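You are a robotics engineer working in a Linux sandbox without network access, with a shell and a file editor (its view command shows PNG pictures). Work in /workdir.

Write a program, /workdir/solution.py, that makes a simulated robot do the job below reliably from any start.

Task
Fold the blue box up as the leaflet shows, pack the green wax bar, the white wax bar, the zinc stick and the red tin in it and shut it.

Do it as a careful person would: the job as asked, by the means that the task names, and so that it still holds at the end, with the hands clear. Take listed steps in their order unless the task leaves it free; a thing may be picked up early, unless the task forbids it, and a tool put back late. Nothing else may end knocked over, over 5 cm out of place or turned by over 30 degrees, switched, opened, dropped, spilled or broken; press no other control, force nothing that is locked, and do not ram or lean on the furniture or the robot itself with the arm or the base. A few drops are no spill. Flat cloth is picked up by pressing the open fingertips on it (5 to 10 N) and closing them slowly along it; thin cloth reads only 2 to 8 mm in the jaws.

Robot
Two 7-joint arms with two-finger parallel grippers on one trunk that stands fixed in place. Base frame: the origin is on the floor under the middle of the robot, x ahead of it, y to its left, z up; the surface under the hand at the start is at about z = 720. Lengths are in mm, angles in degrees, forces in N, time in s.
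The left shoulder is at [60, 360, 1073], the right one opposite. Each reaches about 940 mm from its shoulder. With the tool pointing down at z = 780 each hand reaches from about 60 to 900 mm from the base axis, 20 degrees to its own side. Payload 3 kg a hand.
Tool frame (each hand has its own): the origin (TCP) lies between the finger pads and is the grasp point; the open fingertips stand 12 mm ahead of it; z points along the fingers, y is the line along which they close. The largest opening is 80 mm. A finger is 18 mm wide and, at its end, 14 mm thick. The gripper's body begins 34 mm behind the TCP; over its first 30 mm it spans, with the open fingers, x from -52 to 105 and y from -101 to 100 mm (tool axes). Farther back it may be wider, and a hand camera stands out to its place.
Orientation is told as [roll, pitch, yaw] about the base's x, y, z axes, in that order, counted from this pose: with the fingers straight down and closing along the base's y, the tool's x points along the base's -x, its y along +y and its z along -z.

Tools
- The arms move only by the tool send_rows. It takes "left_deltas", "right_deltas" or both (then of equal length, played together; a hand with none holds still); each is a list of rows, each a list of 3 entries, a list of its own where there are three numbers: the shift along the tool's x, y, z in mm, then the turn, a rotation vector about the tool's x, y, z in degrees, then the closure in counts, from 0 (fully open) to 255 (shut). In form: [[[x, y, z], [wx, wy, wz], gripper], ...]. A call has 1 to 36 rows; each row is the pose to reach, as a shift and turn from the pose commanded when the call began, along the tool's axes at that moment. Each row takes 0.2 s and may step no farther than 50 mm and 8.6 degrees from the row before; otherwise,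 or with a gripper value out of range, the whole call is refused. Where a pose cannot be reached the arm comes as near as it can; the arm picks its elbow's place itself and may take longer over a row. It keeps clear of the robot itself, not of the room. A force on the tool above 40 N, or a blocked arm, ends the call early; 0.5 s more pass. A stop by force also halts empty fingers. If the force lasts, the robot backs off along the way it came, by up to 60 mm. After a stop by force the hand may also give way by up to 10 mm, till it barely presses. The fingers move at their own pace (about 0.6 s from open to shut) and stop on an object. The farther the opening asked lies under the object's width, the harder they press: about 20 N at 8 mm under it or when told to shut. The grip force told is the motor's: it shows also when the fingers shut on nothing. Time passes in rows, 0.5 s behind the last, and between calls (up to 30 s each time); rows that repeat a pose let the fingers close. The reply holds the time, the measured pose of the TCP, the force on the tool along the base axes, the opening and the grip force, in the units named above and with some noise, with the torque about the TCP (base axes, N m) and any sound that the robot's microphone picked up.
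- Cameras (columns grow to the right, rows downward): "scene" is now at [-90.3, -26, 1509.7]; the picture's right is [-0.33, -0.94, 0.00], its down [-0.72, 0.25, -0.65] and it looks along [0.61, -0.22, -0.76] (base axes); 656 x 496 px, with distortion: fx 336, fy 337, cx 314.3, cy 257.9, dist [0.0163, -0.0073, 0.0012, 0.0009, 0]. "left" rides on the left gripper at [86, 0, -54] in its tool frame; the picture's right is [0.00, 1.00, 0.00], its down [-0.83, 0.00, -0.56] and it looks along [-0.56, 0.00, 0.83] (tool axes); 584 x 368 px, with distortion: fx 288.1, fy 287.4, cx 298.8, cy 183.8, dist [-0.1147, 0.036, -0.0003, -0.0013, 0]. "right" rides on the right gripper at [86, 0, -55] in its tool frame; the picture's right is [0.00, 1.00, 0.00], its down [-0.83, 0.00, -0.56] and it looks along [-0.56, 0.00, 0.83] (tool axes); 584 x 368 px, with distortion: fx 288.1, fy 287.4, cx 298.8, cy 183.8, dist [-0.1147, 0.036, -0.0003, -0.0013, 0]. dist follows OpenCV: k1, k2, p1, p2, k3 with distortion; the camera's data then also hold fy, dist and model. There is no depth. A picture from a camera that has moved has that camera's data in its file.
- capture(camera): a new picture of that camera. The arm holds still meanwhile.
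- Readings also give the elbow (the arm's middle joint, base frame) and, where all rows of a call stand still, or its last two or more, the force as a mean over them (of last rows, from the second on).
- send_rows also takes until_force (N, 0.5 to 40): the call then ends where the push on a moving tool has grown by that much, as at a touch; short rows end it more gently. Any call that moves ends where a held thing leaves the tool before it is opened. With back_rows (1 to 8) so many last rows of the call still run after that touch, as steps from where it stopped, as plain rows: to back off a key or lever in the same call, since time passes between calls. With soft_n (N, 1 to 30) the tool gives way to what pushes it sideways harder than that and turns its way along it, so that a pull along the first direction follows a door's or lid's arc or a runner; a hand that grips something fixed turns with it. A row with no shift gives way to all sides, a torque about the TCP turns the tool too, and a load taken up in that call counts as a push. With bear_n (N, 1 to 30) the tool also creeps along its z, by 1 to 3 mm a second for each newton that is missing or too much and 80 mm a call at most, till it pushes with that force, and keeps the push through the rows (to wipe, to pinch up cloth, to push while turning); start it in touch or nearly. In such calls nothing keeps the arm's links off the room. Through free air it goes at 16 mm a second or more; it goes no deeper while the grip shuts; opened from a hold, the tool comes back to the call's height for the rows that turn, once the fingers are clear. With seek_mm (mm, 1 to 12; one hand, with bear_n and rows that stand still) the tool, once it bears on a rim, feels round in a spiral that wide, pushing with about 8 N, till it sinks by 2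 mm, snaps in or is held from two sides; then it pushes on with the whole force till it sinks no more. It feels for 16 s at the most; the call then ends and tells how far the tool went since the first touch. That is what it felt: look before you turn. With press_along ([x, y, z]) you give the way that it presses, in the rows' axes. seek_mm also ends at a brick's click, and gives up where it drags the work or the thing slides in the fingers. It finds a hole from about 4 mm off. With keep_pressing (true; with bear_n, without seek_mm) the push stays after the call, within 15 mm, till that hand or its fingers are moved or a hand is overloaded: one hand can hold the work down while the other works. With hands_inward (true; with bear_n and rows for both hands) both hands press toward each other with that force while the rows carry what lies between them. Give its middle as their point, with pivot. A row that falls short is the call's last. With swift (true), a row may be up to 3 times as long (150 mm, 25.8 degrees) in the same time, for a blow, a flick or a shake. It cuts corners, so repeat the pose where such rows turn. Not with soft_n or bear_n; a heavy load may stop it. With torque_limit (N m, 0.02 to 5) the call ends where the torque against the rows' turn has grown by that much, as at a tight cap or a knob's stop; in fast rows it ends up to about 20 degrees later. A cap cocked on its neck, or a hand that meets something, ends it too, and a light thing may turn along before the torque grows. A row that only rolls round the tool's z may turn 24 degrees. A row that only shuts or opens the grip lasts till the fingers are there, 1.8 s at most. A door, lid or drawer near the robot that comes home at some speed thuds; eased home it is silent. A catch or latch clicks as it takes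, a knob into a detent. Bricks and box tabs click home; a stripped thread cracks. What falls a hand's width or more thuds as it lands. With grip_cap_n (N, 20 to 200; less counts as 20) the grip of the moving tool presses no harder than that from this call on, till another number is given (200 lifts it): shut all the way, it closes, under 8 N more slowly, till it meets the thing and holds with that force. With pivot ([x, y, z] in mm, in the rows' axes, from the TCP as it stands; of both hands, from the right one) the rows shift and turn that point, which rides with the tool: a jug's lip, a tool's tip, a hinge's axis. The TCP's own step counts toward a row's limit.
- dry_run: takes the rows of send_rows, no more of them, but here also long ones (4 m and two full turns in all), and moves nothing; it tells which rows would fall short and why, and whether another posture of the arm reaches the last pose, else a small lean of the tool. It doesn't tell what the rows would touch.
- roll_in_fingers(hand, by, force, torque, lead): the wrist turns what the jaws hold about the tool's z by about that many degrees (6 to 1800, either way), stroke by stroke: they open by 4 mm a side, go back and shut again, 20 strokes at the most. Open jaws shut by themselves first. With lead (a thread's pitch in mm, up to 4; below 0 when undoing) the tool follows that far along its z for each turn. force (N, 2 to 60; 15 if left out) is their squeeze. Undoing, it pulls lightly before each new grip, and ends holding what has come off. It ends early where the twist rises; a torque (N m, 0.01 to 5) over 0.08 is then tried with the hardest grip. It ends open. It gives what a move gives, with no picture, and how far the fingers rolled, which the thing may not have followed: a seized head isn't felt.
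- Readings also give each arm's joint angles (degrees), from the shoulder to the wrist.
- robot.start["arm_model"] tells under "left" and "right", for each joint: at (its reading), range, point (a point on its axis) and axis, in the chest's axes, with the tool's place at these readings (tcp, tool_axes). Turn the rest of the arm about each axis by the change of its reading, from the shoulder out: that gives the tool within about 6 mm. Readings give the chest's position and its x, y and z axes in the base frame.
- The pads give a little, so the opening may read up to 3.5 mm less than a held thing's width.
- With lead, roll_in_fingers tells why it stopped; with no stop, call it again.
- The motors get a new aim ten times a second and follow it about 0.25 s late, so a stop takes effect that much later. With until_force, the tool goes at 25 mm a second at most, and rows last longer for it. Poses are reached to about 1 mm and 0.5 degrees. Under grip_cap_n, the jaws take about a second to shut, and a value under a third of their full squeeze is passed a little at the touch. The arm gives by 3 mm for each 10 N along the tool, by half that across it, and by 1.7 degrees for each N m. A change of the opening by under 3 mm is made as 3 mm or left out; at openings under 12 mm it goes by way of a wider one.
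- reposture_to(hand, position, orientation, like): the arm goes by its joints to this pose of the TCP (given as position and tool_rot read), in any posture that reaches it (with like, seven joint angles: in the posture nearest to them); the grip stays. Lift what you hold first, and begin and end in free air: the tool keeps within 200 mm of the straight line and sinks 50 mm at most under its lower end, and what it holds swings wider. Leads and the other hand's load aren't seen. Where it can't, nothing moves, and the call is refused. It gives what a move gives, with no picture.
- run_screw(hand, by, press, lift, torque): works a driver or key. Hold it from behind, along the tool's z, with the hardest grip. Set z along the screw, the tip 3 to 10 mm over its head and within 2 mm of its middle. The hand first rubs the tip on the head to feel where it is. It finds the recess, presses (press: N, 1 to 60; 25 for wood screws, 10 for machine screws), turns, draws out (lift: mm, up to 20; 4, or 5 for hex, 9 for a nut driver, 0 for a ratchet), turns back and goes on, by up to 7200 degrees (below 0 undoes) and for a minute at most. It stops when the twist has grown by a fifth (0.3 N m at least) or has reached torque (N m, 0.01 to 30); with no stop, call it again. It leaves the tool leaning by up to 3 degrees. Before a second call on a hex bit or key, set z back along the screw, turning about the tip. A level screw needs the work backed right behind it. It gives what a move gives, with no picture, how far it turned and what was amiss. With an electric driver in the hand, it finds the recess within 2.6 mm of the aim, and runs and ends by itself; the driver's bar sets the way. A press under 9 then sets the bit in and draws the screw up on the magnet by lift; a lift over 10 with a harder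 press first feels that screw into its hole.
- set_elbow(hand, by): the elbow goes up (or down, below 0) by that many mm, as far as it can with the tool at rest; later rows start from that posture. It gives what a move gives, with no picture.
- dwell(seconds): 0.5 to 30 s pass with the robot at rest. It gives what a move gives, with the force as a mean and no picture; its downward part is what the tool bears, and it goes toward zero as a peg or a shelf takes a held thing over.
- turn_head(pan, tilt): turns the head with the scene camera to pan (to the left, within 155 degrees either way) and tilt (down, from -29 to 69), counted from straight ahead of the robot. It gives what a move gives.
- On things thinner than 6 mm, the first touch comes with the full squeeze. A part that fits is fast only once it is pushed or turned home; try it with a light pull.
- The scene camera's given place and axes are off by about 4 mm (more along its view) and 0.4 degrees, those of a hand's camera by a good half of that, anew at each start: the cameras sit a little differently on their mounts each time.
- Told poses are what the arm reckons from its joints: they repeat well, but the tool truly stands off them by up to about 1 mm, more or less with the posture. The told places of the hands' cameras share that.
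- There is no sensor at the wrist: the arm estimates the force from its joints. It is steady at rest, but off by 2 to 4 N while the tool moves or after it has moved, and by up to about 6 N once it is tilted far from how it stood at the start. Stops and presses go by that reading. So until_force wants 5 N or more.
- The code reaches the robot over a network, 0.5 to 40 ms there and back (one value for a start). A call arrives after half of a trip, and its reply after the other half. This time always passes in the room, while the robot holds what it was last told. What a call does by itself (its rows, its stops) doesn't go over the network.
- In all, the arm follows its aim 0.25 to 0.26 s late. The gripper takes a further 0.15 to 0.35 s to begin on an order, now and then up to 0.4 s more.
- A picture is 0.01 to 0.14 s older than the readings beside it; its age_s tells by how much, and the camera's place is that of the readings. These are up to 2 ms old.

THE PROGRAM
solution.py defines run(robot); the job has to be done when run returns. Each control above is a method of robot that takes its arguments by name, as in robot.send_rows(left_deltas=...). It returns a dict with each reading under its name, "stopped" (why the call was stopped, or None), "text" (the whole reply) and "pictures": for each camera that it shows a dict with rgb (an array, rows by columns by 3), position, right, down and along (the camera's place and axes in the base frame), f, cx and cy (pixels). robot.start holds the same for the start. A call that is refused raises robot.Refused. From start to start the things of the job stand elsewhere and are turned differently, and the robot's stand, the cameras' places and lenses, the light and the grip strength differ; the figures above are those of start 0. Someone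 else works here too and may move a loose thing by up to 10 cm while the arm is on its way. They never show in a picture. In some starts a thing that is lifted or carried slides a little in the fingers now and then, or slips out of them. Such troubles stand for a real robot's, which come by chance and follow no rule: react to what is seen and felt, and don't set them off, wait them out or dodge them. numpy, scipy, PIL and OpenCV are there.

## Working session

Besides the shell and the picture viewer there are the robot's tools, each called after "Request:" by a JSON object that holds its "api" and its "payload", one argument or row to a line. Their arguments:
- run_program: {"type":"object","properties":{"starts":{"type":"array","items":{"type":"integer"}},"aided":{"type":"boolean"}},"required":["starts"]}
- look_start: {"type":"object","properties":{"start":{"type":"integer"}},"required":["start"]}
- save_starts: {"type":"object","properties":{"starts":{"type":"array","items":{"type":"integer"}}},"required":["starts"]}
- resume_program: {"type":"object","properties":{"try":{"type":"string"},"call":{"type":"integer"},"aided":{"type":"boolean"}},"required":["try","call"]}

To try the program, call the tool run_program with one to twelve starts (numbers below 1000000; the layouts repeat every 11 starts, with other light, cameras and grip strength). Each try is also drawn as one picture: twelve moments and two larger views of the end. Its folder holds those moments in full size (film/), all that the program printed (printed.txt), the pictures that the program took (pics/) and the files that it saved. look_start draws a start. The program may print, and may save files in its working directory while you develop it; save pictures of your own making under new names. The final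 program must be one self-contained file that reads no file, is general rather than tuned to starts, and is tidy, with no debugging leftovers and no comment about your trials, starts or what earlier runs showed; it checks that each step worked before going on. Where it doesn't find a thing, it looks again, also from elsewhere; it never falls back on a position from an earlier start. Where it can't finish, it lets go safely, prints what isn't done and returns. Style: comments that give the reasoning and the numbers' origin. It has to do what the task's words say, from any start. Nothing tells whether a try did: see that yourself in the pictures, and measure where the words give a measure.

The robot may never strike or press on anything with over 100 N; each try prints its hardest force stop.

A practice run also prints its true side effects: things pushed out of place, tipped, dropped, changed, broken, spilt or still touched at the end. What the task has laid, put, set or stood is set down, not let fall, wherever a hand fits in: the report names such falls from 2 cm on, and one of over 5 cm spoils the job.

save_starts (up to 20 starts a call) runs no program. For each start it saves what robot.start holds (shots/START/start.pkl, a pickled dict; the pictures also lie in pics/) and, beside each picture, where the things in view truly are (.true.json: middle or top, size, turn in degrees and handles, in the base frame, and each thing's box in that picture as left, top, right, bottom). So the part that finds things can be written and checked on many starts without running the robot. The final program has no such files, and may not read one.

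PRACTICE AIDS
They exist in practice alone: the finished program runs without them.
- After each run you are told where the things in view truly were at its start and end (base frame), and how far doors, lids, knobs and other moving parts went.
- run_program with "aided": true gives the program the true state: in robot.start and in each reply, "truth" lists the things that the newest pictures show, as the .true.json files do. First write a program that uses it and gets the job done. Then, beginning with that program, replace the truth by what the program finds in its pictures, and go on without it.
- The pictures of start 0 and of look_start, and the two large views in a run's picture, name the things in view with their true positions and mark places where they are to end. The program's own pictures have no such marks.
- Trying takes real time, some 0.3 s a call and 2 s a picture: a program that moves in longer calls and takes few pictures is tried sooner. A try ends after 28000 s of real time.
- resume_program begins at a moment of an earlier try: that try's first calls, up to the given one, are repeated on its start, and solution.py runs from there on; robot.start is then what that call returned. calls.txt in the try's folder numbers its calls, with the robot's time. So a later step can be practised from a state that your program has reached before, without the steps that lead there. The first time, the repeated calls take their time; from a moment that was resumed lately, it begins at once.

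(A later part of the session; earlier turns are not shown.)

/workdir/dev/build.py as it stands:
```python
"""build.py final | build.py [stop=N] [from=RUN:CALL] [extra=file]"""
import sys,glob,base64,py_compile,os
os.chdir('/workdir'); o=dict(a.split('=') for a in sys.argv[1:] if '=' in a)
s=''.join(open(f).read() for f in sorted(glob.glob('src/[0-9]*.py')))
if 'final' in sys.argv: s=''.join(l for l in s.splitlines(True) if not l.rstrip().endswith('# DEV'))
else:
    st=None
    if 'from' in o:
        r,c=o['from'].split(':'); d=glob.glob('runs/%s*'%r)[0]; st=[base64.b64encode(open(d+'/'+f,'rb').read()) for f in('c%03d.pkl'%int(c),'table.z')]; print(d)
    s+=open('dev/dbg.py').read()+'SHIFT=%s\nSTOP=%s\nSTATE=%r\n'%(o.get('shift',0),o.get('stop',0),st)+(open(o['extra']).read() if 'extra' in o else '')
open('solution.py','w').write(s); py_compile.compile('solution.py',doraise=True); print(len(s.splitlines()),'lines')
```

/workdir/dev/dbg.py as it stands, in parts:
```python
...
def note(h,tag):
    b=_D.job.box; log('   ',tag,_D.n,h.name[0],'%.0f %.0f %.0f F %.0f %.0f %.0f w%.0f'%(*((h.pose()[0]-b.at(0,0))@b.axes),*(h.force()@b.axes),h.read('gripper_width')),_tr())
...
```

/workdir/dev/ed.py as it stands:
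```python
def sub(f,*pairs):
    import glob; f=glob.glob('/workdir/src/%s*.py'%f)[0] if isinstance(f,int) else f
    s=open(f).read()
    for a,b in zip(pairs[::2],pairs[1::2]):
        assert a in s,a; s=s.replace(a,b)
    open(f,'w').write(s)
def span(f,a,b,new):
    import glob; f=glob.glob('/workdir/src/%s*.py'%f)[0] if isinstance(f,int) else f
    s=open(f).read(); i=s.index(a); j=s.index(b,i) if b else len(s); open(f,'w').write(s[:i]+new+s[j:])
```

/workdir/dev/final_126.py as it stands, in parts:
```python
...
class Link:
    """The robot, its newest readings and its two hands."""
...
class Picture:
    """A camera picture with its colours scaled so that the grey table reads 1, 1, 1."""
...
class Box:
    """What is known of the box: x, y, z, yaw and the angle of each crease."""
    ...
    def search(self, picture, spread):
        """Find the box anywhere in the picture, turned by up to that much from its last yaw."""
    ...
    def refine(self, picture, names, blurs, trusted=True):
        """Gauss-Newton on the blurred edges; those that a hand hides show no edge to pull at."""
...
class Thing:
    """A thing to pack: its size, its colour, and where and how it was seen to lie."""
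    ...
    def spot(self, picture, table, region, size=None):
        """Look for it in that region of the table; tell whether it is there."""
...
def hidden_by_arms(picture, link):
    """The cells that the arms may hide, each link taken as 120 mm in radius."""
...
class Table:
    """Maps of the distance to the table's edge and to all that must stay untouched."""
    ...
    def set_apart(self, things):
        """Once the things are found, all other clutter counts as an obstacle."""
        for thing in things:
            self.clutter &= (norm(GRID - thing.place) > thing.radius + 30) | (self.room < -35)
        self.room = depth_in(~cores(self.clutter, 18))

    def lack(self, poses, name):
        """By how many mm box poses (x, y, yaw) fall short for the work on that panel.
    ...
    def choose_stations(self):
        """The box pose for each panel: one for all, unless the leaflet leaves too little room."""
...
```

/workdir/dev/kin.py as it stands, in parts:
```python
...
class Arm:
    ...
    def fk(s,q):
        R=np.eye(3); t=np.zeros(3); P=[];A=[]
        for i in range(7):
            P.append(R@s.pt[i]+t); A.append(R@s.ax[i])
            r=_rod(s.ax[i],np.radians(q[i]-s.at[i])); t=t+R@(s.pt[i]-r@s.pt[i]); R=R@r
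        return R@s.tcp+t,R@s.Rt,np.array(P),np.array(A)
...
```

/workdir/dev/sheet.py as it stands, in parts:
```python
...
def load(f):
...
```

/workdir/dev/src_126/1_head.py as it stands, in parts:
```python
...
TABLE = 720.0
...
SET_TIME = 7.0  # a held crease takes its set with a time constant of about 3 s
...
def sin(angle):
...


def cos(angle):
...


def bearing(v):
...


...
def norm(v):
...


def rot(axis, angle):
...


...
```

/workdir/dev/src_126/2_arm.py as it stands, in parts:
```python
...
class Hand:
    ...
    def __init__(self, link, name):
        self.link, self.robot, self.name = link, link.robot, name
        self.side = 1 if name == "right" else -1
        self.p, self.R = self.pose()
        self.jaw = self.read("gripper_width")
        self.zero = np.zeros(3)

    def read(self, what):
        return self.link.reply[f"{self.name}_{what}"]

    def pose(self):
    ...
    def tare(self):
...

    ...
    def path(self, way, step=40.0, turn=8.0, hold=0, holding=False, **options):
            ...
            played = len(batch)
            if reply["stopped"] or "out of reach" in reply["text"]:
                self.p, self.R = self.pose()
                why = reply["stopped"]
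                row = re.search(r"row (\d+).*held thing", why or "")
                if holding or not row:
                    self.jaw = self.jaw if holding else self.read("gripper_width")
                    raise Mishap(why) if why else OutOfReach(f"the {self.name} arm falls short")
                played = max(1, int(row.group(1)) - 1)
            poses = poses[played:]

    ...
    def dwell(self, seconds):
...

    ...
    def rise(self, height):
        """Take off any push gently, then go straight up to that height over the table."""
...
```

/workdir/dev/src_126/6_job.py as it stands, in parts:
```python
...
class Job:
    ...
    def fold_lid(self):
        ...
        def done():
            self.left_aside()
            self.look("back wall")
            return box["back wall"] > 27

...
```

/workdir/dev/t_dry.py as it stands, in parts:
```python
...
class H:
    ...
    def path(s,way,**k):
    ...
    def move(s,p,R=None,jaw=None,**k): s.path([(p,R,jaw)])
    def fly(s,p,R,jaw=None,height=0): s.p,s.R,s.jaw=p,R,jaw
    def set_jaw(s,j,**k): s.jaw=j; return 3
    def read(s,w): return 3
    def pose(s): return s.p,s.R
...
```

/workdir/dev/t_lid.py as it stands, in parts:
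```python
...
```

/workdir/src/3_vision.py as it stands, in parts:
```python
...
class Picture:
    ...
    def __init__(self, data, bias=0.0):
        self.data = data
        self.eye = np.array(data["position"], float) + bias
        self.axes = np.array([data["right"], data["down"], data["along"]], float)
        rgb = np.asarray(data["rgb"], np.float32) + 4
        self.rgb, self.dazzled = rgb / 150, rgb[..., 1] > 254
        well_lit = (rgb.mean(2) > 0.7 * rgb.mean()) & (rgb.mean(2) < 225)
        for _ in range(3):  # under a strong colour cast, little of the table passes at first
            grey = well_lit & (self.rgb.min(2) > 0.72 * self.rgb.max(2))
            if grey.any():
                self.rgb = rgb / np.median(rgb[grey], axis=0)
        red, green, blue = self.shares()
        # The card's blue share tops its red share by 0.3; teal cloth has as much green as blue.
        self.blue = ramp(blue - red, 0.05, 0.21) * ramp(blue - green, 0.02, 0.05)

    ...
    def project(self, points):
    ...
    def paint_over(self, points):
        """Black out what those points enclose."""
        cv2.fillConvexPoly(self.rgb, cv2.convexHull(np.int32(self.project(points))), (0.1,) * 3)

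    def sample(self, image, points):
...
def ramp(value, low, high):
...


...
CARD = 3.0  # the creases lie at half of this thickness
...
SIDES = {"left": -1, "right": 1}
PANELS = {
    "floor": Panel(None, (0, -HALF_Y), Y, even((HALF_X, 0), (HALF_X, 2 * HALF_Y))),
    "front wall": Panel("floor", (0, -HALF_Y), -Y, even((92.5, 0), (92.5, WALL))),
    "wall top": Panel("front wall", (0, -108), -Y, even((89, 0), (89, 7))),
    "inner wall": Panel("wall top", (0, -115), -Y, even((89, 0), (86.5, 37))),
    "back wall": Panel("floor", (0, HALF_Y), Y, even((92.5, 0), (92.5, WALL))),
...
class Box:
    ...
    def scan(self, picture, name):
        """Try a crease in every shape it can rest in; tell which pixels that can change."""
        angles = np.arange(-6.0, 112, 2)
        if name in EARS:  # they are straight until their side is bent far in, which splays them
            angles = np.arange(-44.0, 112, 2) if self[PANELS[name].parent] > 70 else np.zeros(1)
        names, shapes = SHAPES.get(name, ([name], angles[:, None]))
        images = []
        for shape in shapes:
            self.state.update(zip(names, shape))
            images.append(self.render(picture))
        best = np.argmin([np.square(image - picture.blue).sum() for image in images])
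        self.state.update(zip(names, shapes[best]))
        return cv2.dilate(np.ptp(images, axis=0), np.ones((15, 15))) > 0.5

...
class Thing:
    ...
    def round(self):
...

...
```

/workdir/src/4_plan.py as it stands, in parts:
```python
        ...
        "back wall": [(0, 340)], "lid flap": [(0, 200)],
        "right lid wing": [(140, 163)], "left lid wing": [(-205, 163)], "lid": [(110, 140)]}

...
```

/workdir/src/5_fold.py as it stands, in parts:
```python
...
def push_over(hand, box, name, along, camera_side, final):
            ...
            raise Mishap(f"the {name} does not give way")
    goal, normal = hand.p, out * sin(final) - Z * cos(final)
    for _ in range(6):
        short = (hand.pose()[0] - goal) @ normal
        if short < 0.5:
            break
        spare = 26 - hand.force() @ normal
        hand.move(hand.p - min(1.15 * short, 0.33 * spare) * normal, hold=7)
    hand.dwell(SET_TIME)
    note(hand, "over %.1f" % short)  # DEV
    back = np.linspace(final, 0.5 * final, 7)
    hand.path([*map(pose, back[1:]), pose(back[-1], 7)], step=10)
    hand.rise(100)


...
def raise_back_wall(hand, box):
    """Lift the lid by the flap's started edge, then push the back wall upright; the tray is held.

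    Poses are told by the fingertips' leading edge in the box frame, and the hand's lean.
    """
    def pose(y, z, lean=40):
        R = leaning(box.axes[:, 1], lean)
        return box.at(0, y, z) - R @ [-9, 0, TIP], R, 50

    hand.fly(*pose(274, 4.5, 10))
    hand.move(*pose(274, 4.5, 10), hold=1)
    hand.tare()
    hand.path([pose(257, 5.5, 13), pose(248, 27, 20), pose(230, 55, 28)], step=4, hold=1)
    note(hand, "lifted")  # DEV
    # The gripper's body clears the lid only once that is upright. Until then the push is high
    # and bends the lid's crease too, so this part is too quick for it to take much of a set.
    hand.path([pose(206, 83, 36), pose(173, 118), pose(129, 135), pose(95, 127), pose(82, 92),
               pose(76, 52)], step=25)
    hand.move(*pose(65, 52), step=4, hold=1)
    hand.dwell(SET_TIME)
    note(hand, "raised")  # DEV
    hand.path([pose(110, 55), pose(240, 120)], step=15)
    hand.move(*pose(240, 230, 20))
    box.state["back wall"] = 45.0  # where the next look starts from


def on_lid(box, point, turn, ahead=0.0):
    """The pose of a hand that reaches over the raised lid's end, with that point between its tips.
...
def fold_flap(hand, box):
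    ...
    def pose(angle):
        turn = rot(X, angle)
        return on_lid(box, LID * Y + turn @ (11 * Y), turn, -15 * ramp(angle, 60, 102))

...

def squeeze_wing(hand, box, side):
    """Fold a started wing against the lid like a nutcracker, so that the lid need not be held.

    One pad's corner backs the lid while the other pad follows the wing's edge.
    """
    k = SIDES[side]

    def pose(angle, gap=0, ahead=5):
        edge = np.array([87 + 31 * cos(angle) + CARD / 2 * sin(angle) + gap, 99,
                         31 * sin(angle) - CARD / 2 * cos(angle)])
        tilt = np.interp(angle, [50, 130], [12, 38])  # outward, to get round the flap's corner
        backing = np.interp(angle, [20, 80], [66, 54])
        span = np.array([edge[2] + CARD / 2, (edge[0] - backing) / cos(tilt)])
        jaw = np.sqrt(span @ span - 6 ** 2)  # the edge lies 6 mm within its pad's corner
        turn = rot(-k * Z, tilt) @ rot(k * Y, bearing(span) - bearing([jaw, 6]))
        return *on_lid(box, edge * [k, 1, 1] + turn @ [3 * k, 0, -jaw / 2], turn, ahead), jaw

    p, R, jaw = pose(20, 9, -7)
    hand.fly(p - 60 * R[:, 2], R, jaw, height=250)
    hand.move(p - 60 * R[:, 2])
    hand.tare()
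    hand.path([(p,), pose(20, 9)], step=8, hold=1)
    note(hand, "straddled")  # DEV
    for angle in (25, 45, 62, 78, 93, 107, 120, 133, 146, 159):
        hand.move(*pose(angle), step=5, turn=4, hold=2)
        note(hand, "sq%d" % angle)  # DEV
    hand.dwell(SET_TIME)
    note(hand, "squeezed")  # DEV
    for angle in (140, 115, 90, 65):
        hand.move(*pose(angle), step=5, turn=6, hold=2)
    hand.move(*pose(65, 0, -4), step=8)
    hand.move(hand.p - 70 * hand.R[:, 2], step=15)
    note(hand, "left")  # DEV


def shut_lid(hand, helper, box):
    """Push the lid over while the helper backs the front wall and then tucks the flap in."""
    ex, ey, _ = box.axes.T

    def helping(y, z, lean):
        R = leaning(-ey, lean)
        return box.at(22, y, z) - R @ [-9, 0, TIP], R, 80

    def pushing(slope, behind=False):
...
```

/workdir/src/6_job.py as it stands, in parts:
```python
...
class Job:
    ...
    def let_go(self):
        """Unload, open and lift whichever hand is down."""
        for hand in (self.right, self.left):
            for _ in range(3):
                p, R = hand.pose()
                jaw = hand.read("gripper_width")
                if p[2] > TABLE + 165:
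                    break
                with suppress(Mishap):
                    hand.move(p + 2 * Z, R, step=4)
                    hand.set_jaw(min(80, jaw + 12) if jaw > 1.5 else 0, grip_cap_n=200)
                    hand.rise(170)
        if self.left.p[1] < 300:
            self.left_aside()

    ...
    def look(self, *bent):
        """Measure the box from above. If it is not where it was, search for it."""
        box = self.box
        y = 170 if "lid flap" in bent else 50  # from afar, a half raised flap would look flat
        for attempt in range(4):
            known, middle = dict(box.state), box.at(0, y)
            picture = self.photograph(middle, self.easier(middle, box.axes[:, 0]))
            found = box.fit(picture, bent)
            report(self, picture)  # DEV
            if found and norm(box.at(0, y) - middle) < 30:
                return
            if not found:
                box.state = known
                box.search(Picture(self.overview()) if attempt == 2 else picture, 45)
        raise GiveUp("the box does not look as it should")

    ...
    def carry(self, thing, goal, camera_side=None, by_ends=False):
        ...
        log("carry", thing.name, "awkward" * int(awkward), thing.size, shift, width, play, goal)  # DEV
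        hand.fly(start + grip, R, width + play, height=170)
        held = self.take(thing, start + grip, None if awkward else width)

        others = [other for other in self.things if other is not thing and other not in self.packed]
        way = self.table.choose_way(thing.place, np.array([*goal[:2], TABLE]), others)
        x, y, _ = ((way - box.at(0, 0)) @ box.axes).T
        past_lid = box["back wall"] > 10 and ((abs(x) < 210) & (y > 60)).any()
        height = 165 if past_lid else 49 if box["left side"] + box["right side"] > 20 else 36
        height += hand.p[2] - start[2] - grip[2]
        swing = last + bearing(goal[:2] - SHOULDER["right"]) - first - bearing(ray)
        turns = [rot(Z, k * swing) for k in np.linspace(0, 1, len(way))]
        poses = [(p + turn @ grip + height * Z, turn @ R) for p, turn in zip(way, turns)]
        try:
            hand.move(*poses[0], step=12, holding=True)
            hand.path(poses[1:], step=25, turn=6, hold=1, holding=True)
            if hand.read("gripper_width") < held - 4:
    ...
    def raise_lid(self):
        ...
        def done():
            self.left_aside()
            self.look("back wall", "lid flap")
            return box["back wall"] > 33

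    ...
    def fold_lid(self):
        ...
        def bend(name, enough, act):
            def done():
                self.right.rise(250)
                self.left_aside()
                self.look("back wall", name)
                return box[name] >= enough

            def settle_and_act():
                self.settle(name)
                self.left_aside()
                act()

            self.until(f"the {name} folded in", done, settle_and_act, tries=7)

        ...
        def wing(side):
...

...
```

View /tmp/o.png

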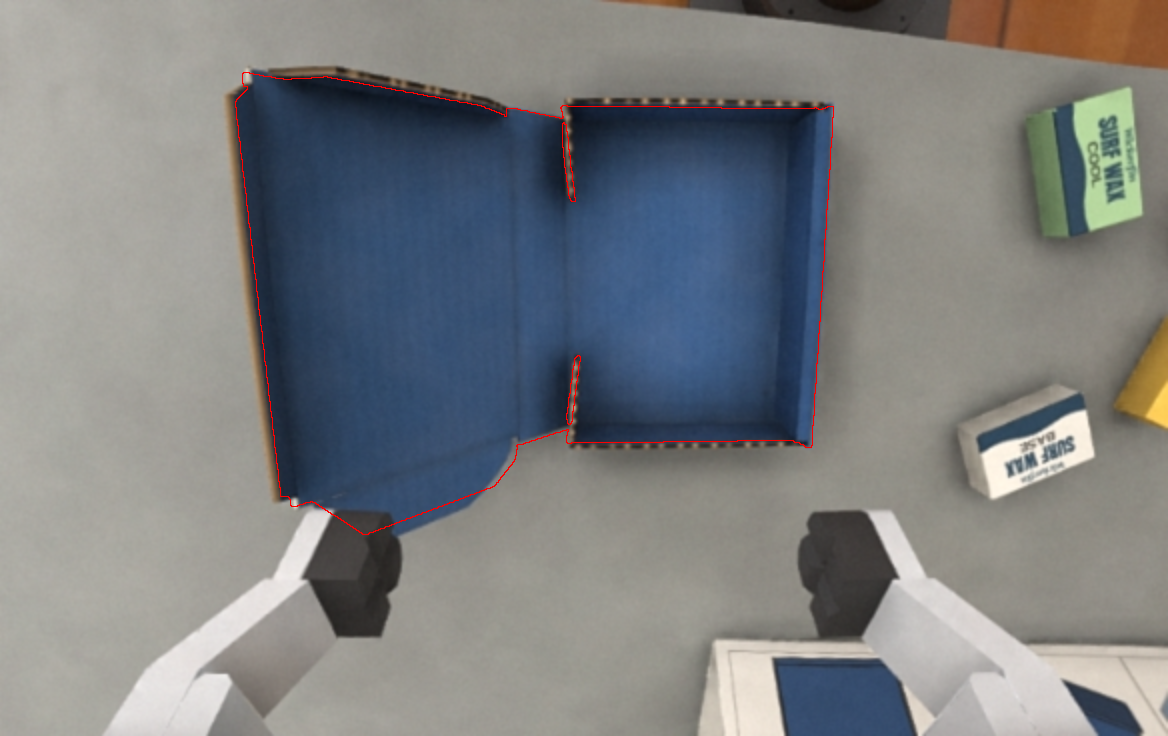

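```bash
cd /workdir; cat > /tmp/t2.py <<'E'
import sys,glob,pickle,numpy as np
def calls(d):
    f=open(d+'/calls.pkl','rb')
    while 1:
        try: yield pickle.load(f)
        except EOFError: return
for d in glob.glob('runs/137*')+glob.glob('runs/118*'):
    last=None; print(d)
    for n,k,kw,r in calls(d):
        if 'time' not in r: continue
        if k=='send_rows' and last:
            h='left' if 'left_deltas' in kw else 'right'; rows=kw[h+'_deltas']; g=[round(80*(1-x[2]/255),1) for x in rows]
            st='held' in (r['stopped'] or '')
            if st or ('137' in d and (471<=n<=476 or 545<=n<=555 or 596<=n<=602)):
                print(' ',n,h[0],len(rows),'ask',g[0],g[-1],'before w%.1f f%.1f'%(last[h+'_gripper_width'],last[h+'_gripper_force']),'after w%.1f f%.1f'%(r[h+'_gripper_width'],r[h+'_gripper_force']),r['stopped'][:16] if st else '')
                if n==474: print(r['text'][-420:])
        last=r
E
python3 /tmp/t2.py | cut -c1-420 | head -70
```

```text
runs/137_start250
  471 r 5 ask 54.6 54.6 before w53.1 f0.1 after w53.4 f1.2 
  472 r 4 ask 54.6 54.6 before w53.4 f1.2 after w53.6 f1.7 
  473 r 4 ask 53.3 53.3 before w53.6 f1.7 after w53.6 f1.6 
  474 r 4 ask 48.6 48.6 before w53.6 f1.6 after w48.7 f0.6 stopped in row 4
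force: 0.6
right_joint angles: [-79.8, 25.1, 66.5, 148.1, 56.5, 25.5, -115.7]
right_elbow: [163.1, -508.0, 1344.9]
right joints allow a turn about the tool's z of: [240.0, -180.0]
chest position: [0.2, -0.1, 1073.1]
chest axes: [[1.0, 0.0, 0.0], [0.0, 1.0, 0.0001], [0.0, -0.0001, 1.0]]
head pan, tilt: [-22.6, 49.6]
stopped in row 4 (right hand): the held thing left the tool; the commanded pose is now the measured one
  475 r 1 ask 48.6 48.6 before w48.7 f0.6 after w48.7 f0.0 
  476 r 4 ask 42.7 42.7 before w48.7 f0.0 after w42.6 f0.1 
  511 r 4 ask 48.6 48.6 before w53.4 f0.8 after w47.3 f2.4 stopped in row 3
  545 r 4 ask 54.6 54.6 before w53.1 f0.3 after w53.1 f1.3 
  546 r 4 ask 53.3 53.3 before w53.1 f1.3 after w53.1 f0.9 
  547 r 4 ask 48.6 48.6 before w53.1 f0.9 after w47.6 f0.7 
  548 r 4 ask 42.7 42.7 before w47.6 f0.7 after w42.0 f5.3 
  549 r 4 ask 36.4 36.4 before w42.0 f5.3 after w38.0 f1.8 stopped in row 3
  550 r 2 ask 36.4 36.4 before w38.0 f1.8 after w36.8 f2.2 
  551 r 4 ask 29.5 29.5 before w36.8 f2.2 after w27.8 f3.1 
  552 r 5 ask 21.6 21.6 before w27.8 f3.1 after w22.9 f1.7 stopped in row 3
  553 r 3 ask 21.6 21.6 before w22.9 f1.7 after w21.8 f3.5 
  554 r 6 ask 13.8 13.8 before w21.8 f3.5 after w13.0 f3.9 stopped in row 2
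  555 r 5 ask 13.8 13.8 before w13.0 f3.9 after w12.8 f3.3 
  596 r 4 ask 48.6 48.6 before w53.1 f0.2 after w49.0 f0.2 
  597 r 4 ask 42.7 42.7 before w49.0 f0.2 after w42.3 f0.8 
  598 r 4 ask 36.4 36.4 before w42.3 f0.8 after w36.5 f0.9 
  599 r 4 ask 29.5 29.5 before w36.5 f0.9 after w29.0 f3.0 
  600 r 5 ask 21.6 21.6 before w29.0 f3.0 after w22.0 f1.5 stopped in row 3
  601 r 3 ask 21.6 21.6 before w22.0 f1.5 after w22.0 f1.3 
  602 r 6 ask 13.8 13.8 before w22.0 f1.3 after w12.8 f2.4 
runs/118_start206
runs/118_start246
runs/118_start250
runs/118_start242
  298 l 5 ask 24.2 24.2 before w32.2 f3.2 after w23.7 f3.7 stopped in row 3
```

```bash
cd /workdir; cat > /tmp/e4.py <<'E'
exec(open('dev/ed.py').read())
sub(2,'''                self.p, self.R = self.pose()
                why = reply["stopped"]
''','''                self.p, self.R = self.pose()
                why = reply["stopped"]
                other = self.link.left if self.name == "right" else self.link.right
                pressing = other.p, other.R
                if why:  # a stop also takes the push off the other hand
                    other.p, other.R = other.pose()
''','''                played = max(1, int(row.group(1)) - 1)
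''','''                other.move(*pressing, step=3, hold=1)
                played = max(1, int(row.group(1)) - 1)
''')
sub(3,'''        self.rgb, self.dazzled = rgb / 150, rgb[..., 1] > 254
''','''        self.rgb, self.dazzled = rgb / 150, rgb[..., 1] > 254
        self.open = np.ones(rgb.shape[:2], np.float32)  # where no finger is in the way
''','''        cv2.fillConvexPoly(self.rgb, cv2.convexHull(np.int32(self.project(points))), (0.1,) * 3)
''','''        hull = cv2.convexHull(np.int32(self.project(points)))
        cv2.fillConvexPoly(self.rgb, hull, (0.1,) * 3)
        cv2.fillConvexPoly(self.open, hull, 0)
''','''        best = np.argmin([np.square(image - picture.blue).sum() for image in images])
''','''        best = np.argmin([(picture.open * (image - picture.blue) ** 2).sum() for image in images])
''')
sub(5,'''    hand.dwell(SET_TIME)
    note(hand, "raised")  # DEV
''','''    hand.dwell(3)  # with its full set, the lid would stand in the way of the packing
    note(hand, "raised")  # DEV
''','''    box.state["back wall"] = 45.0  # where the next look starts from''','''    box.state.update({"back wall": 38.0, "lid": 3.0})  # where the next look starts from''',
'-15 * ramp(angle, 60, 102)','-8 * ramp(angle, 60, 102)','ahead=5):','ahead=12):','pose(20, 9, -7)','pose(20, 9, -5)',
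'''    for angle in (25, 45, 62, 78, 93, 107, 120, 133, 146, 159):
        hand.move(*pose(angle), step=5, turn=4, hold=2)
        note(hand, "sq%d" % angle)  # DEV
''','''    hand.set_jaw(pose(60)[2])
    hand.path([pose(angle)[:2] for angle in (25, 45, 62, 78)], step=2, turn=2, hold=1)
    note(hand, "sq78")  # DEV
    # Jaws and arm take turns: card that gives way during a move reads as a held thing lost.
    for angle in (95, 112, 128, 143, 157):
        p, R, jaw = pose(angle)
        hand.move(p, R, step=3, turn=4)
        hand.set_jaw(jaw)
        note(hand, "sq%d" % angle)  # DEV
''','''    for angle in (140, 115, 90, 65):
        hand.move(*pose(angle), step=5, turn=6, hold=2)
''','''    for angle in (125, 95, 65):
        hand.move(*pose(angle), step=3, turn=5, hold=1)
''')
sub(6,'''        y = 170 if "lid flap" in bent else 50  # from afar, a half raised flap would look flat
''','''        # Seen from over the tray, a finger would hide one of the wings.
        y = 170 if any(PANELS[name].parent == "lid" for name in bent) else 50
''','box["back wall"] > 33','box["back wall"] > 27','done, settle_and_act, tries=7)','done, settle_and_act, tries=3)')
sub(4,'''"right lid wing": [(140, 163)], "left lid wing": [(-205, 163)], "lid": [(110, 140)]}''','''"right lid wing": [(190, 215)], "left lid wing": [(-205, 163), (-215, 250)],
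        "lid": [(110, 140)]}''')
E
python3 /tmp/e4.py; python3 dev/build.py from=118_start250:361 shift=1; python3 dev/t_dry.py; python3 dev/t_lid.py runs/137*/d618_hand.pkl "back wall,left lid wing"; cat dev/t_plan.py | head -40
```

```text
runs/118_start250
2020 lines
raise_back_wall ()
fold_flap ()
start_wing ('right',)
squeeze_wing ('right',)
squeeze_wing ('left',)
True 0.85 [np.float64(538.7), np.float64(-203.5), np.float64(-164.5)] ([536.0, -202.0, 721.0], -164.0)
back wall 48 46.6
lid 0 2.7
lid flap 64 58.4
left lid wing 69 0.1
right lid wing 96 96.6
import sys,time; sys.path.insert(0,'dev'); from sheet import *
for f in ('1_head','2_arm','3_vision','4_plan'): exec(open('src/%s.py'%f).read())
np.set_printoptions(suppress=True,precision=0)
from kin import Arm
mk=lambda:[Thing("green wax bar",(75,48,24),"green"),Thing("white wax bar",(75,48,24),"white"),Thing("zinc stick",(70,27,26),"yellow"),Thing("red tin",(48,48,22),"red")]
class Rb: start={}
for h,q,p in(('left',[-65.9,-26.3,-2.7,150.2,-1.5,56.2,-27.6],[200,720,1040]),('right',[-70.4,-13.5,-1.2,143.3,-0.3,50.1,-31.5],[200,-780,1010])):
    Rb.start.update({h+'_position':p,h+'_tool_rot':[0,0,0],h+'_gripper_width':80,h+'_elbow':Arm(h).fk(q)[2][3]})
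ims=[]; F={}
for f in sorted(glob.glob('runs/067_*/d*_scene.pkl')+glob.glob('runs/0[789]*/d00*_scene.pkl')+glob.glob('runs/1*/d00*_scene.pkl')): F[int(f.split('start')[1].split('/')[0])%11]=f
for k,f in sorted(F.items()):
    if sys.argv[1:] and str(k) not in sys.argv[1:]: continue
    d=load(f); P=Picture(d['pic']); b=Box(); t0=time.time(); b.search(P,180); b.refine(P,['x','y','yaw'],(2,2,1,1)); th=mk()
    tb=d['truth']['blue box']['centre']; P=Picture(d['pic'],[tb[0]-b['x'],tb[1]-b['y'],0]); b.state.update(x=tb[0],y=tb[1]); T=Table(P,hidden_by_arms(P,Link(Rb)),b)
    for t in th: t.spot(P,T,T.room>0)
    T.set_apart(th); S=T.choose_stations(); route=T.choose_route(np.array([b['x'],b['y'],b['yaw']]),S['left side'])
    im=np.uint8(np.clip(np.stack([P.sample(P.rgb[...,i],GRID) for i in range(3)],-1)*150,0,255)).copy()
    im[abs(T.edge)<4]=255,255,0; im[abs(T.room)<4]=255,0,0; im[T.clutter]//=2
    px=lambda p:np.int32((np.asarray(p)[...,:2]-CORNER)[...,::-1]/CELL)
    for r in S.values(): cv2.polylines(im,[cv2.convexHull(px(placed(BLANK,r)))],True,(0,255,255))
    for t in th:
        q=T.choose_parking(t,[o for o in th if o is not t],route,S); t.place=t.place if q is None else q; cv2.circle(im,px(t.place).tolist(),int(t.radius/3),(255,0,255))
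    S2={'back wall':S['back wall']}; r2=T.choose_route(S['lid flap'],S['back wall'])
    for t in th:
        q=T.choose_parking(t,[o for o in th if o is not t],r2,S2)
        if q is not None: t.place=q; cv2.circle(im,px(t.place).tolist(),int(t.radius/3),(0,0,255))
    s='';last=None
    for n,r in S.items():
        if last is None or (r!=last).any(): s+='\n    %s'%r
        s+=' %s%.0f'%(''.join(w[0] for w in n.split()),T.lack(r,n)); last=r
    print(k,'%.1fs'%(time.time()-t0),s[4:]); ims.append(im[20:300,40:560][::-1,::-1])
sheet(ims,3)
```

```bash
cd /workdir; cat > dev/t_plan2.py <<'E'
import sys,time,pickle,os; sys.path.insert(0,'dev'); from sheet import *
import final_126 as old
for f in ('1_head','2_arm','3_vision','4_plan'): exec(open('src/%s.py'%f).read())
np.set_printoptions(suppress=True,precision=0)
from kin import Arm
if not os.path.exists('/tmp/tabs.pkl'):
  mk=lambda:[Thing("green wax bar",(75,48,24),"green"),Thing("white wax bar",(75,48,24),"white"),Thing("zinc stick",(70,27,26),"yellow"),Thing("red tin",(48,48,22),"red")]
  class Rb: start={}
  for h,q,p in(('left',[-65.9,-26.3,-2.7,150.2,-1.5,56.2,-27.6],[200,720,1040]),('right',[-70.4,-13.5,-1.2,143.3,-0.3,50.1,-31.5],[200,-780,1010])):
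    Rb.start.update({h+'_position':p,h+'_tool_rot':[0,0,0],h+'_gripper_width':80,h+'_elbow':Arm(h).fk(q)[2][3]})
  F={}; out={}
  for f in sorted(glob.glob('runs/067_*/d*_scene.pkl')+glob.glob('runs/0[789]*/d00*_scene.pkl')+glob.glob('runs/1*/d00*_scene.pkl')):
    if load(f)['truth']: F[int(f.split('start')[1].split('/')[0])%11]=f
  for k,f in sorted(F.items()):
    d=load(f); P=Picture(d['pic']); b=Box(); b.search(P,180); b.refine(P,['x','y','yaw'],(2,2,1,1)); th=mk()
    tb=d['truth']['blue box']['centre']; P=Picture(d['pic'],[tb[0]-b['x'],tb[1]-b['y'],0]); b.state.update(x=tb[0],y=tb[1]); T=Table(P,hidden_by_arms(P,Link(Rb)),b)
    for t in th: t.spot(P,T,T.room>0)
    T.set_apart(th); out[k]=(T.edge,T.room,d['truth'].get('leaflet'))
  pickle.dump(out,open('/tmp/tabs.pkl','wb'))
for k,(e,r,lf) in pickle.load(open('/tmp/tabs.pkl','rb')).items():
  print(k,lf and (lf['centre'],lf['yaw'],lf.get('size')))
  for C in (old.Table,Table):
    T=C.__new__(C); T.edge,T.room=e,r; S=T.choose_stations(); s='';last=None
    for n,p in S.items():
        if last is None or (p!=last).any(): s+=' %s@%s'%(p,''.join(w[0] for w in n.split()))
        if T.lack(p,n)>1: s+=' %s%.0f'%(''.join(w[0] for w in n.split()),T.lack(p,n))
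        last=p
    print('   ',s)
E
python3 dev/t_plan2.py
```

```text
Traceback (most recent call last):
  File "/workdir/dev/t_plan2.py", line 18, in <module>
    T.set_apart(th); out[k]=(T.edge,T.room,d['truth'].get('leaflet'))
    ~~~~~~~~~~~^^^^
  File "<string>", line 105, in set_apart
TypeError: unsupported operand type(s) for -: 'float' and 'NoneType'
```

Request:
{"api": "resume_program", "payload": {
  "try": "118_start250",
  "call": 361,
  "aided": true
}}

```text
start 250: the program ran to its end; ended at 1035 s after 169 calls; force stops 0; side effects: none; picture: runs/138_start250/film.png
truly, at the start (base frame, mm): blue box middle [637.0, -303.0, 721.0], turned -91.0 degrees; green wax bar middle [463.0, -51.0, 732.0], turned 23.0 degrees; blue box inside top [639.0, -303.0, 723.0], turned -91.0 degrees; white wax bar middle [595.0, -18.0, 732.0], turned -58.0 degrees; zinc stick middle [639.0, -587.0, 733.0], turned 74.0 degrees; red tin middle [644.0, -488.0, 731.0], turned 134.0 degrees; blue box left front ear middle [550.0, -191.0, 721.0], turned to 0.0 degrees (shut 90.0, open 0.0); blue box left side middle [640.0, -192.0, 721.0], turned to 0.0 degrees (shut 90.0, open 0.0); blue box right front ear middle [545.0, -412.0, 721.0], turned to 0.0 degrees (shut 90.0, open 0.0); leaflet middle [820.0, 121.0, 853.0], turned -78.0 degrees; blue box left back ear middle [728.0, -194.0, 721.0], turned to 0.0 degrees (shut 90.0, open 0.0); blue box inner wall middle [503.0, -301.0, 721.0], turned to 0.0 degrees (shut 90.0, open 0.0); blue box wall top middle [526.0, -301.0, 721.0], turned to -0.0 degrees (shut 90.0, open 0.0); blue box front wall middle [548.0, -301.0, 721.0], turned to -0.0 degrees (shut 90.0, open 0.0); blue box right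 side middle [635.0, -414.0, 721.0], turned to 0.0 degrees (shut 90.0, open 0.0); blue box left lid wing middle [814.0, -206.0, 721.0], turned to 0.0 degrees (shut 90.0, open 0.0)
truly, at the end (base frame, mm): blue box middle [542.0, -209.0, 721.0], turned -165.0 degrees; green wax bar middle [402.0, 11.0, 732.0], turned 32.0 degrees; blue box inside top [543.0, -211.0, 723.0], turned -165.0 degrees; white wax bar middle [572.0, 47.0, 732.0], turned -52.0 degrees; zinc stick middle [502.0, 127.0, 733.0], turned 173.0 degrees; red tin middle [402.0, 119.0, 731.0], turned -159.0 degrees; blue box lid flap middle [592.0, -394.0, 847.0], turned to 58.8 degrees (shut 90.0, open 0.0); blue box lid middle [581.0, -351.0, 789.0], turned to 3.1 degrees (shut 90.0, open 0.0); blue box left lid wing middle [679.0, -326.0, 791.0], turned to 0.1 degrees (shut 90.0, open 0.0); blue box right lid wing middle [484.0, -373.0, 797.0], turned to 33.5 degrees (shut 90.0, open 0.0); blue box back wall middle [564.0, -291.0, 734.0], turned to 39.2 degrees (shut 90.0, open 0.0); blue box left back ear middle [626.0, -253.0, 741.0], turned to 93.9 degrees (shut 90.0, open 0.0); blue box right back ear middle [492.0, -290.0, 741.0], turned to 91.9 degrees (shut 90.0, open 0.0); blue box left side middle [630.0, -185.0, 741.0], turned to 90.7 degrees (shut 90.0, open 0.0); blue box right side middle [454.0, -233.0, 741.0], turned to 88.8 degrees (shut 90.0, open 0.0); blue box wall top middle [525.0, -145.0, 761.0], turned to 88.0 degrees (shut 90.0, open 0.0)
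truly, parts that move: blue box left front ear turns from 90 (shut) to 0 (open) degrees: 0 at the start, 0 to 0 on the way, 0 at the end; blue box left side turns from 90 (shut) to 0 (open) degrees: 0 at the start, 0 to 90.7 on the way, 90.7 at the end; blue box right front ear turns from 90 (shut) to 0 (open) degrees: 0 at the start, 0 to 89.9 on the way, 89.5 at the end; blue box left back ear turns from 90 (shut) to 0 (open) degrees: 0 at the start, 0 to 103.7 on the way, 93.9 at the end; blue box inner wall turns from 90 (shut) to 0 (open) degrees: 0 at the start, 0 to 90.9 on the way, 90.9 at the end; blue box wall top turns from 90 (shut) to 0 (open) degrees: -0 at the start, -0 to 88 on the way, 88 at the end; blue box front wall turns from 90 (shut) to 0 (open) degrees: -0 at the start, -0 to 90.2 on the way, 89.2 at the end; blue box right side turns from 90 (shut) to 0 (open) degrees: 0 at the start, 0 to 88.9 on the way, 88.8 at the end
Stopped: could not get the right lid wing folded in. Not done: fold the flap and the wings; pack the four things; shut the lid.
```

```bash
cd /workdir; d=$(ls -d runs/138*); cut -c1-110 $d/log.txt | grep -v -E "^(green|white|zinc|red t|grip|carry)" | head -130
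```

```text
##### raise the back wall call 361 t700
look 363 a0.97 Sl93 Sr91 FEl91 FEr84 F88 T85 I96 BEl98 BEr96 fl9 | [542 -209 -165] Sl91 Sr89 T88 BEl94 BEr92
== the back wall raised t701
    bite 371 r -1 226 14 F -2 5 26 w74 [542 -207 -165] I91
    lifted 1 375 r -1 220 23 F -0 8 23 w70  fl36
look 383 a0.99 fl17 | [540 -205 -165] fl17
== the back wall raised t741
    lifted 394 r -0 243 61 F -3 2 -1 w50 [541 -207 -165] FEr90 F89 B11 L10 fl43
    raised 397 r -1 83 56 F -5 6 2 w50  BEl104 BEr104 B91
look 405 a0.97 B47 fl29 |  BEl94 BEr92 B45 L4 fl29
##### fold the flap and the wings call 405 t788
look 407 a0.97 ERR[ 2.4 -1.3 -0.6] | 
== the lid flap folded in t789
    wall top 413 l 0 -70 57 F 2 -2 23 w80 
    pinched 418 r -1 182 150 F -0 -0 -1 w3 
    turned 420 r -0 176 125 F 1 -3 -3 w3  fl102
    left 423 r -0 153 195 F 0 2 -3 w30  fl59
look 430 a0.95 ERR[ 2.9 -1.5 -0.7] F85 fl56 | 
look 432 a0.97 Wr-4 | 
== the right lid wing folded in t838
    pinched 444 r 115 165 111 F -1 0 -1 w2 [541 -209 -165]
    turned 446 r 96 145 128 F 2 0 -2 w2  B47 Wr72
    left 449 r 122 169 167 F 0 -1 -3 w30  B45 Wr40
look 456 a0.98 Wr45 | 
== the right lid wing folded in t889
    straddled 467 r 101 150 135 F 0 1 -3 w62  B56
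    sq78 469 r 84 139 140 F 6 0 0 w55  B54 L7 Wr62
    sq95 471 r 79 138 140 F 2 2 1 w47  Wr40
    sq112 473 r 76 137 138 F 0 -1 1 w40 
    sq128 475 r 73 137 135 F 0 2 -1 w32 
    sq143 477 r 71 137 132 F 1 1 1 w24 
    sq157 479 r 68 138 130 F 1 0 -1 w15 
    squeezed 480 r 68 138 130 F 1 0 -2 w15 
    left 485 r 106 224 160 F -1 0 -2 w54  B41 Wr34
look 492 a0.97 B42 Wr38 |  L4
== the right lid wing folded in t960
    straddled 503 r 100 156 131 F 2 2 -4 w62  B54
    sq78 505 r 85 147 138 F 5 2 0 w55 [543 -209 -165] B52 Wr53
   ! 506 row 3 (right): the held thing left the tool
    sq95 509 r 79 144 138 F 1 4 -5 w48  B54 Wr40
    sq112 511 r 75 143 135 F -0 1 -4 w40 
    sq128 513 r 72 143 132 F 1 2 -3 w32 
    sq143 515 r 70 143 129 F 2 3 -3 w23 
    sq157 517 r 68 144 127 F 0 2 -4 w15 
    squeezed 518 r 68 144 127 F 0 1 -5 w15 
    left 523 r 106 230 154 F -1 1 -2 w54  B39 Wr34
look 530 a0.97 ERR[ 2.1 -0.3 -0.1] | 
Traceback (most recent call last):
  File "solution.py", line 1939, in run
    steps[0][1]()
    ~~~~~~~~~~~^^
  File "solution.py", line 1832, in fold_lid
    bend("right lid wing", 88, lambda: wing("right"))
    ~~~~^^^^^^^^^^^^^^^^^^^^^^^^^^^^^^^^^^^^^^^^^^^^^
  File "solution.py", line 1821, in bend
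    self.until(f"the {name} folded in", done, settle_and_act, tries=3)
    ~~~~~~~~~~^^^^^^^^^^^^^^^^^^^^^^^^^^^^^^^^^^^^^^^^^^^^^^^^^^^^^^^^
  File "solution.py", line 1252, in until
    raise GiveUp(f"could not get {aim}")
<run_path>.GiveUp: could not get the right lid wing folded in
```

```bash
cd /workdir; cat > /tmp/e5.py <<'E'
exec(open('dev/ed.py').read())
span(5,'def squeeze_wing(hand, box, side):','def shut_lid(hand, helper, box):','''def squeeze_wing(hand, box, side):
    """Fold a started wing against the lid as in a nutcracker, so that the lid need not be held.

    The hand rolls about the pads' inner corners, one behind the lid and one on the wing.
    """
    k = SIDES[side]

    def pose(angle, ahead=8):
        lever = np.interp(angle, [20, 40, 80], [42, 32, 25])  # it comes in from beyond the edge
        corner = np.array([87 + lever * cos(angle) + CARD / 2 * sin(angle), 99,
                           lever * sin(angle) - CARD / 2 * cos(angle)])
        tilt = np.interp(angle, [50, 130], [12, 30])  # outward, to get round the flap's corner
        span = np.array([corner[2] + CARD / 2, (corner[0] - 87 + 25) / cos(tilt)])
        jaw, turn = norm(span), rot(-k * Z, tilt) @ rot(k * Y, bearing(span))
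        return *on_lid(box, corner * [k, 1, 1] + turn @ [9 * k, 0, -jaw / 2], turn, ahead), jaw

    # Once the lid leans on the rear pad, its place is known better than any picture tells.
    p, R, jaw = pose(20, -7)
    hand.fly(p - 60 * R[:, 2], R, jaw, height=250)
    hand.move(p - 60 * R[:, 2])
    hand.tare()
    hand.path([(p,), pose(20)], step=8, hold=1)
    note(hand, "straddled")  # DEV
    # Jaws and arm take turns: card that gives way during a move reads as a held thing lost.
    for angle in (40, 58, 76, 94, 112, 128, 144, 159):
        p, R, jaw = pose(angle)
        hand.move(p, R, step=3, turn=4)
        hand.move(None, None, jaw, hold=1)
        note(hand, "sq%d" % angle)  # DEV
    hand.dwell(SET_TIME)
    note(hand, "squeezed")  # DEV
    for angle in (125, 90, 55):
        hand.move(*pose(angle), step=3, turn=5, hold=1)
    hand.move(*pose(55, -4), step=8)
    hand.move(hand.p - 70 * hand.R[:, 2], step=15)
    note(hand, "left")  # DEV


''')
sub(5,'''    hand.dwell(3)  # with its full set, the lid would stand in the way of the packing
''','''    hand.dwell(3)
''','{"back wall": 38.0, "lid": 3.0}','{"back wall": 46.0, "lid": 3.0}','-8 * ramp(angle, 60, 102)','-15 * ramp(angle, 60, 102)')
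sub(6,'height = 165 if past_lid','height = 180 if past_lid','if p[2] > TABLE + 165:','if p[2] > TABLE + 195:','''grip_cap_n=200)
                    hand.rise(170)''','''grip_cap_n=200)
                    hand.rise(200)''','box["back wall"] > 27','box["back wall"] > 33')
E
python3 /tmp/e5.py; python3 dev/build.py from=118_start250:361 shift=1; python3 dev/t_dry.py v | tail -16; sed -i 's/T.set_apart(th); out/T.set_apart([t for t in th if t.place is not None]); out/' dev/t_plan2.py; (python3 dev/t_plan2.py > /tmp/plan2.txt 2>&1 &)
```

```text
runs/118_start250
2017 lines
   [ 71. 142. 114.] [50. 47. 73.] [ 18. -88.  44.] 12
   [ 81. 143. 121.] [36. 51. 78.] [ 68. -71.  15.] 39
   [ 88. 169. 103.] [23. 69. 69.] [ 85. -48.  20.] 51
squeeze_wing ('left',)
   [-109.  223.  134.] [-21.  73.  65.] [-96. -29.   2.] 68
   [-96. 152. 120.] [-21.  53.  82.] [-96. -29.  -5.] 68
   [-91. 148. 120.] [-21.  53.  82.] [-91. -42.   4.] 56
   [-87. 145. 121.] [-24.  53.  81.] [-84. -54.  10.] 50
   [-84. 144. 121.] [-31.  52.  80.] [-76. -64.  12.] 43
   [-80. 143. 121.] [-37.  51.  78.] [-66. -74.  16.] 38
   [-77. 142. 120.] [-44.  49.  75.] [-54. -81.  22.] 32
   [-74. 141. 118.] [-49.  47.  73.] [-43. -86.  27.] 25
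   [-72. 141. 116.] [-50.  47.  73.] [-30. -88.  36.] 19
   [-71. 142. 114.] [-50.  47.  73.] [-18. -88.  44.] 12
   [-81. 143. 121.] [-36.  51.  78.] [-68. -71.  15.] 39
   [-88. 169. 103.] [-23.  69.  69.] [-85. -48.  20.] 51
```

Request:
{"api": "resume_program", "payload": {
  "try": "118_start250",
  "call": 361,
  "aided": true
}}

```text
start 250: the program ran to its end; ended at 1042 s after 183 calls; force stops 0; side effects: none; picture: runs/139_start250/film.png
truly, at the start (base frame, mm): blue box middle [637.0, -303.0, 721.0], turned -91.0 degrees; green wax bar middle [463.0, -51.0, 732.0], turned 23.0 degrees; blue box inside top [639.0, -303.0, 723.0], turned -91.0 degrees; white wax bar middle [595.0, -18.0, 732.0], turned -58.0 degrees; zinc stick middle [639.0, -587.0, 733.0], turned 74.0 degrees; red tin middle [644.0, -488.0, 731.0], turned 134.0 degrees; blue box left front ear middle [550.0, -191.0, 721.0], turned to 0.0 degrees (shut 90.0, open 0.0); blue box left side middle [640.0, -192.0, 721.0], turned to 0.0 degrees (shut 90.0, open 0.0); blue box right front ear middle [545.0, -412.0, 721.0], turned to 0.0 degrees (shut 90.0, open 0.0); leaflet middle [820.0, 121.0, 853.0], turned -78.0 degrees; blue box left back ear middle [728.0, -194.0, 721.0], turned to 0.0 degrees (shut 90.0, open 0.0); blue box inner wall middle [503.0, -301.0, 721.0], turned to 0.0 degrees (shut 90.0, open 0.0); blue box wall top middle [526.0, -301.0, 721.0], turned to -0.0 degrees (shut 90.0, open 0.0); blue box front wall middle [548.0, -301.0, 721.0], turned to -0.0 degrees (shut 90.0, open 0.0); blue box right side middle [635.0, -414.0, 721.0], turned to 0.0 degrees (shut 90.0, open 0.0); blue box left lid wing middle [814.0, -206.0, 721.0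], turned to 0.0 degrees (shut 90.0, open 0.0)
truly, at the end (base frame, mm): blue box middle [575.0, -178.0, 721.0], turned -161.0 degrees; green wax bar middle [402.0, 11.0, 732.0], turned 32.0 degrees; blue box inside top [576.0, -180.0, 723.0], turned -161.0 degrees; white wax bar middle [572.0, 47.0, 732.0], turned -52.0 degrees; zinc stick middle [502.0, 127.0, 733.0], turned 173.0 degrees; red tin middle [402.0, 119.0, 731.0], turned -159.0 degrees; blue box lid flap middle [628.0, -336.0, 867.0], turned to 58.2 degrees (shut 90.0, open 0.0); blue box lid middle [618.0, -306.0, 801.0], turned to 8.9 degrees (shut 90.0, open 0.0); blue box left lid wing middle [715.0, -275.0, 803.0], turned to 0.1 degrees (shut 90.0, open 0.0); blue box right lid wing middle [525.0, -329.0, 810.0], turned to 53.3 degrees (shut 90.0, open 0.0); blue box back wall middle [602.0, -257.0, 735.0], turned to 45.0 degrees (shut 90.0, open 0.0); blue box left back ear middle [661.0, -217.0, 741.0], turned to 93.8 degrees (shut 90.0, open 0.0); blue box right back ear middle [530.0, -262.0, 741.0], turned to 91.8 degrees (shut 90.0, open 0.0); blue box left side middle [662.0, -149.0, 741.0], turned to 90.7 degrees (shut 90.0, open 0.0); blue box right side middle [488.0, -208.0, 741.0], turned to 88.8 degrees (shut 90.0, open 0.0); blue box wall top middle [554.0, -116.0, 761.0], turned to 88.0 degrees (shut 90.0, open 0.0)
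truly, parts that move: blue box left front ear turns from 90 (shut) to 0 (open) degrees: 0 at the start, 0 to 0 on the way, 0 at the end; blue box left side turns from 90 (shut) to 0 (open) degrees: 0 at the start, 0 to 90.7 on the way, 90.7 at the end; blue box right front ear turns from 90 (shut) to 0 (open) degrees: 0 at the start, 0 to 89.5 on the way, 89.5 at the end; blue box left back ear turns from 90 (shut) to 0 (open) degrees: 0 at the start, 0 to 94 on the way, 93.8 at the end; blue box inner wall turns from 90 (shut) to 0 (open) degrees: 0 at the start, 0 to 91 on the way, 91 at the end; blue box wall top turns from 90 (shut) to 0 (open) degrees: -0 at the start, -0 to 88 on the way, 88 at the end; blue box front wall turns from 90 (shut) to 0 (open) degrees: -0 at the start, -0 to 89.3 on the way, 89.2 at the end; blue box right side turns from 90 (shut) to 0 (open) degrees: 0 at the start, 0 to 88.9 on the way, 88.8 at the end
Stopped: could not get the right lid wing folded in. Not done: fold the flap and the wings; pack the four things; shut the lid.
```

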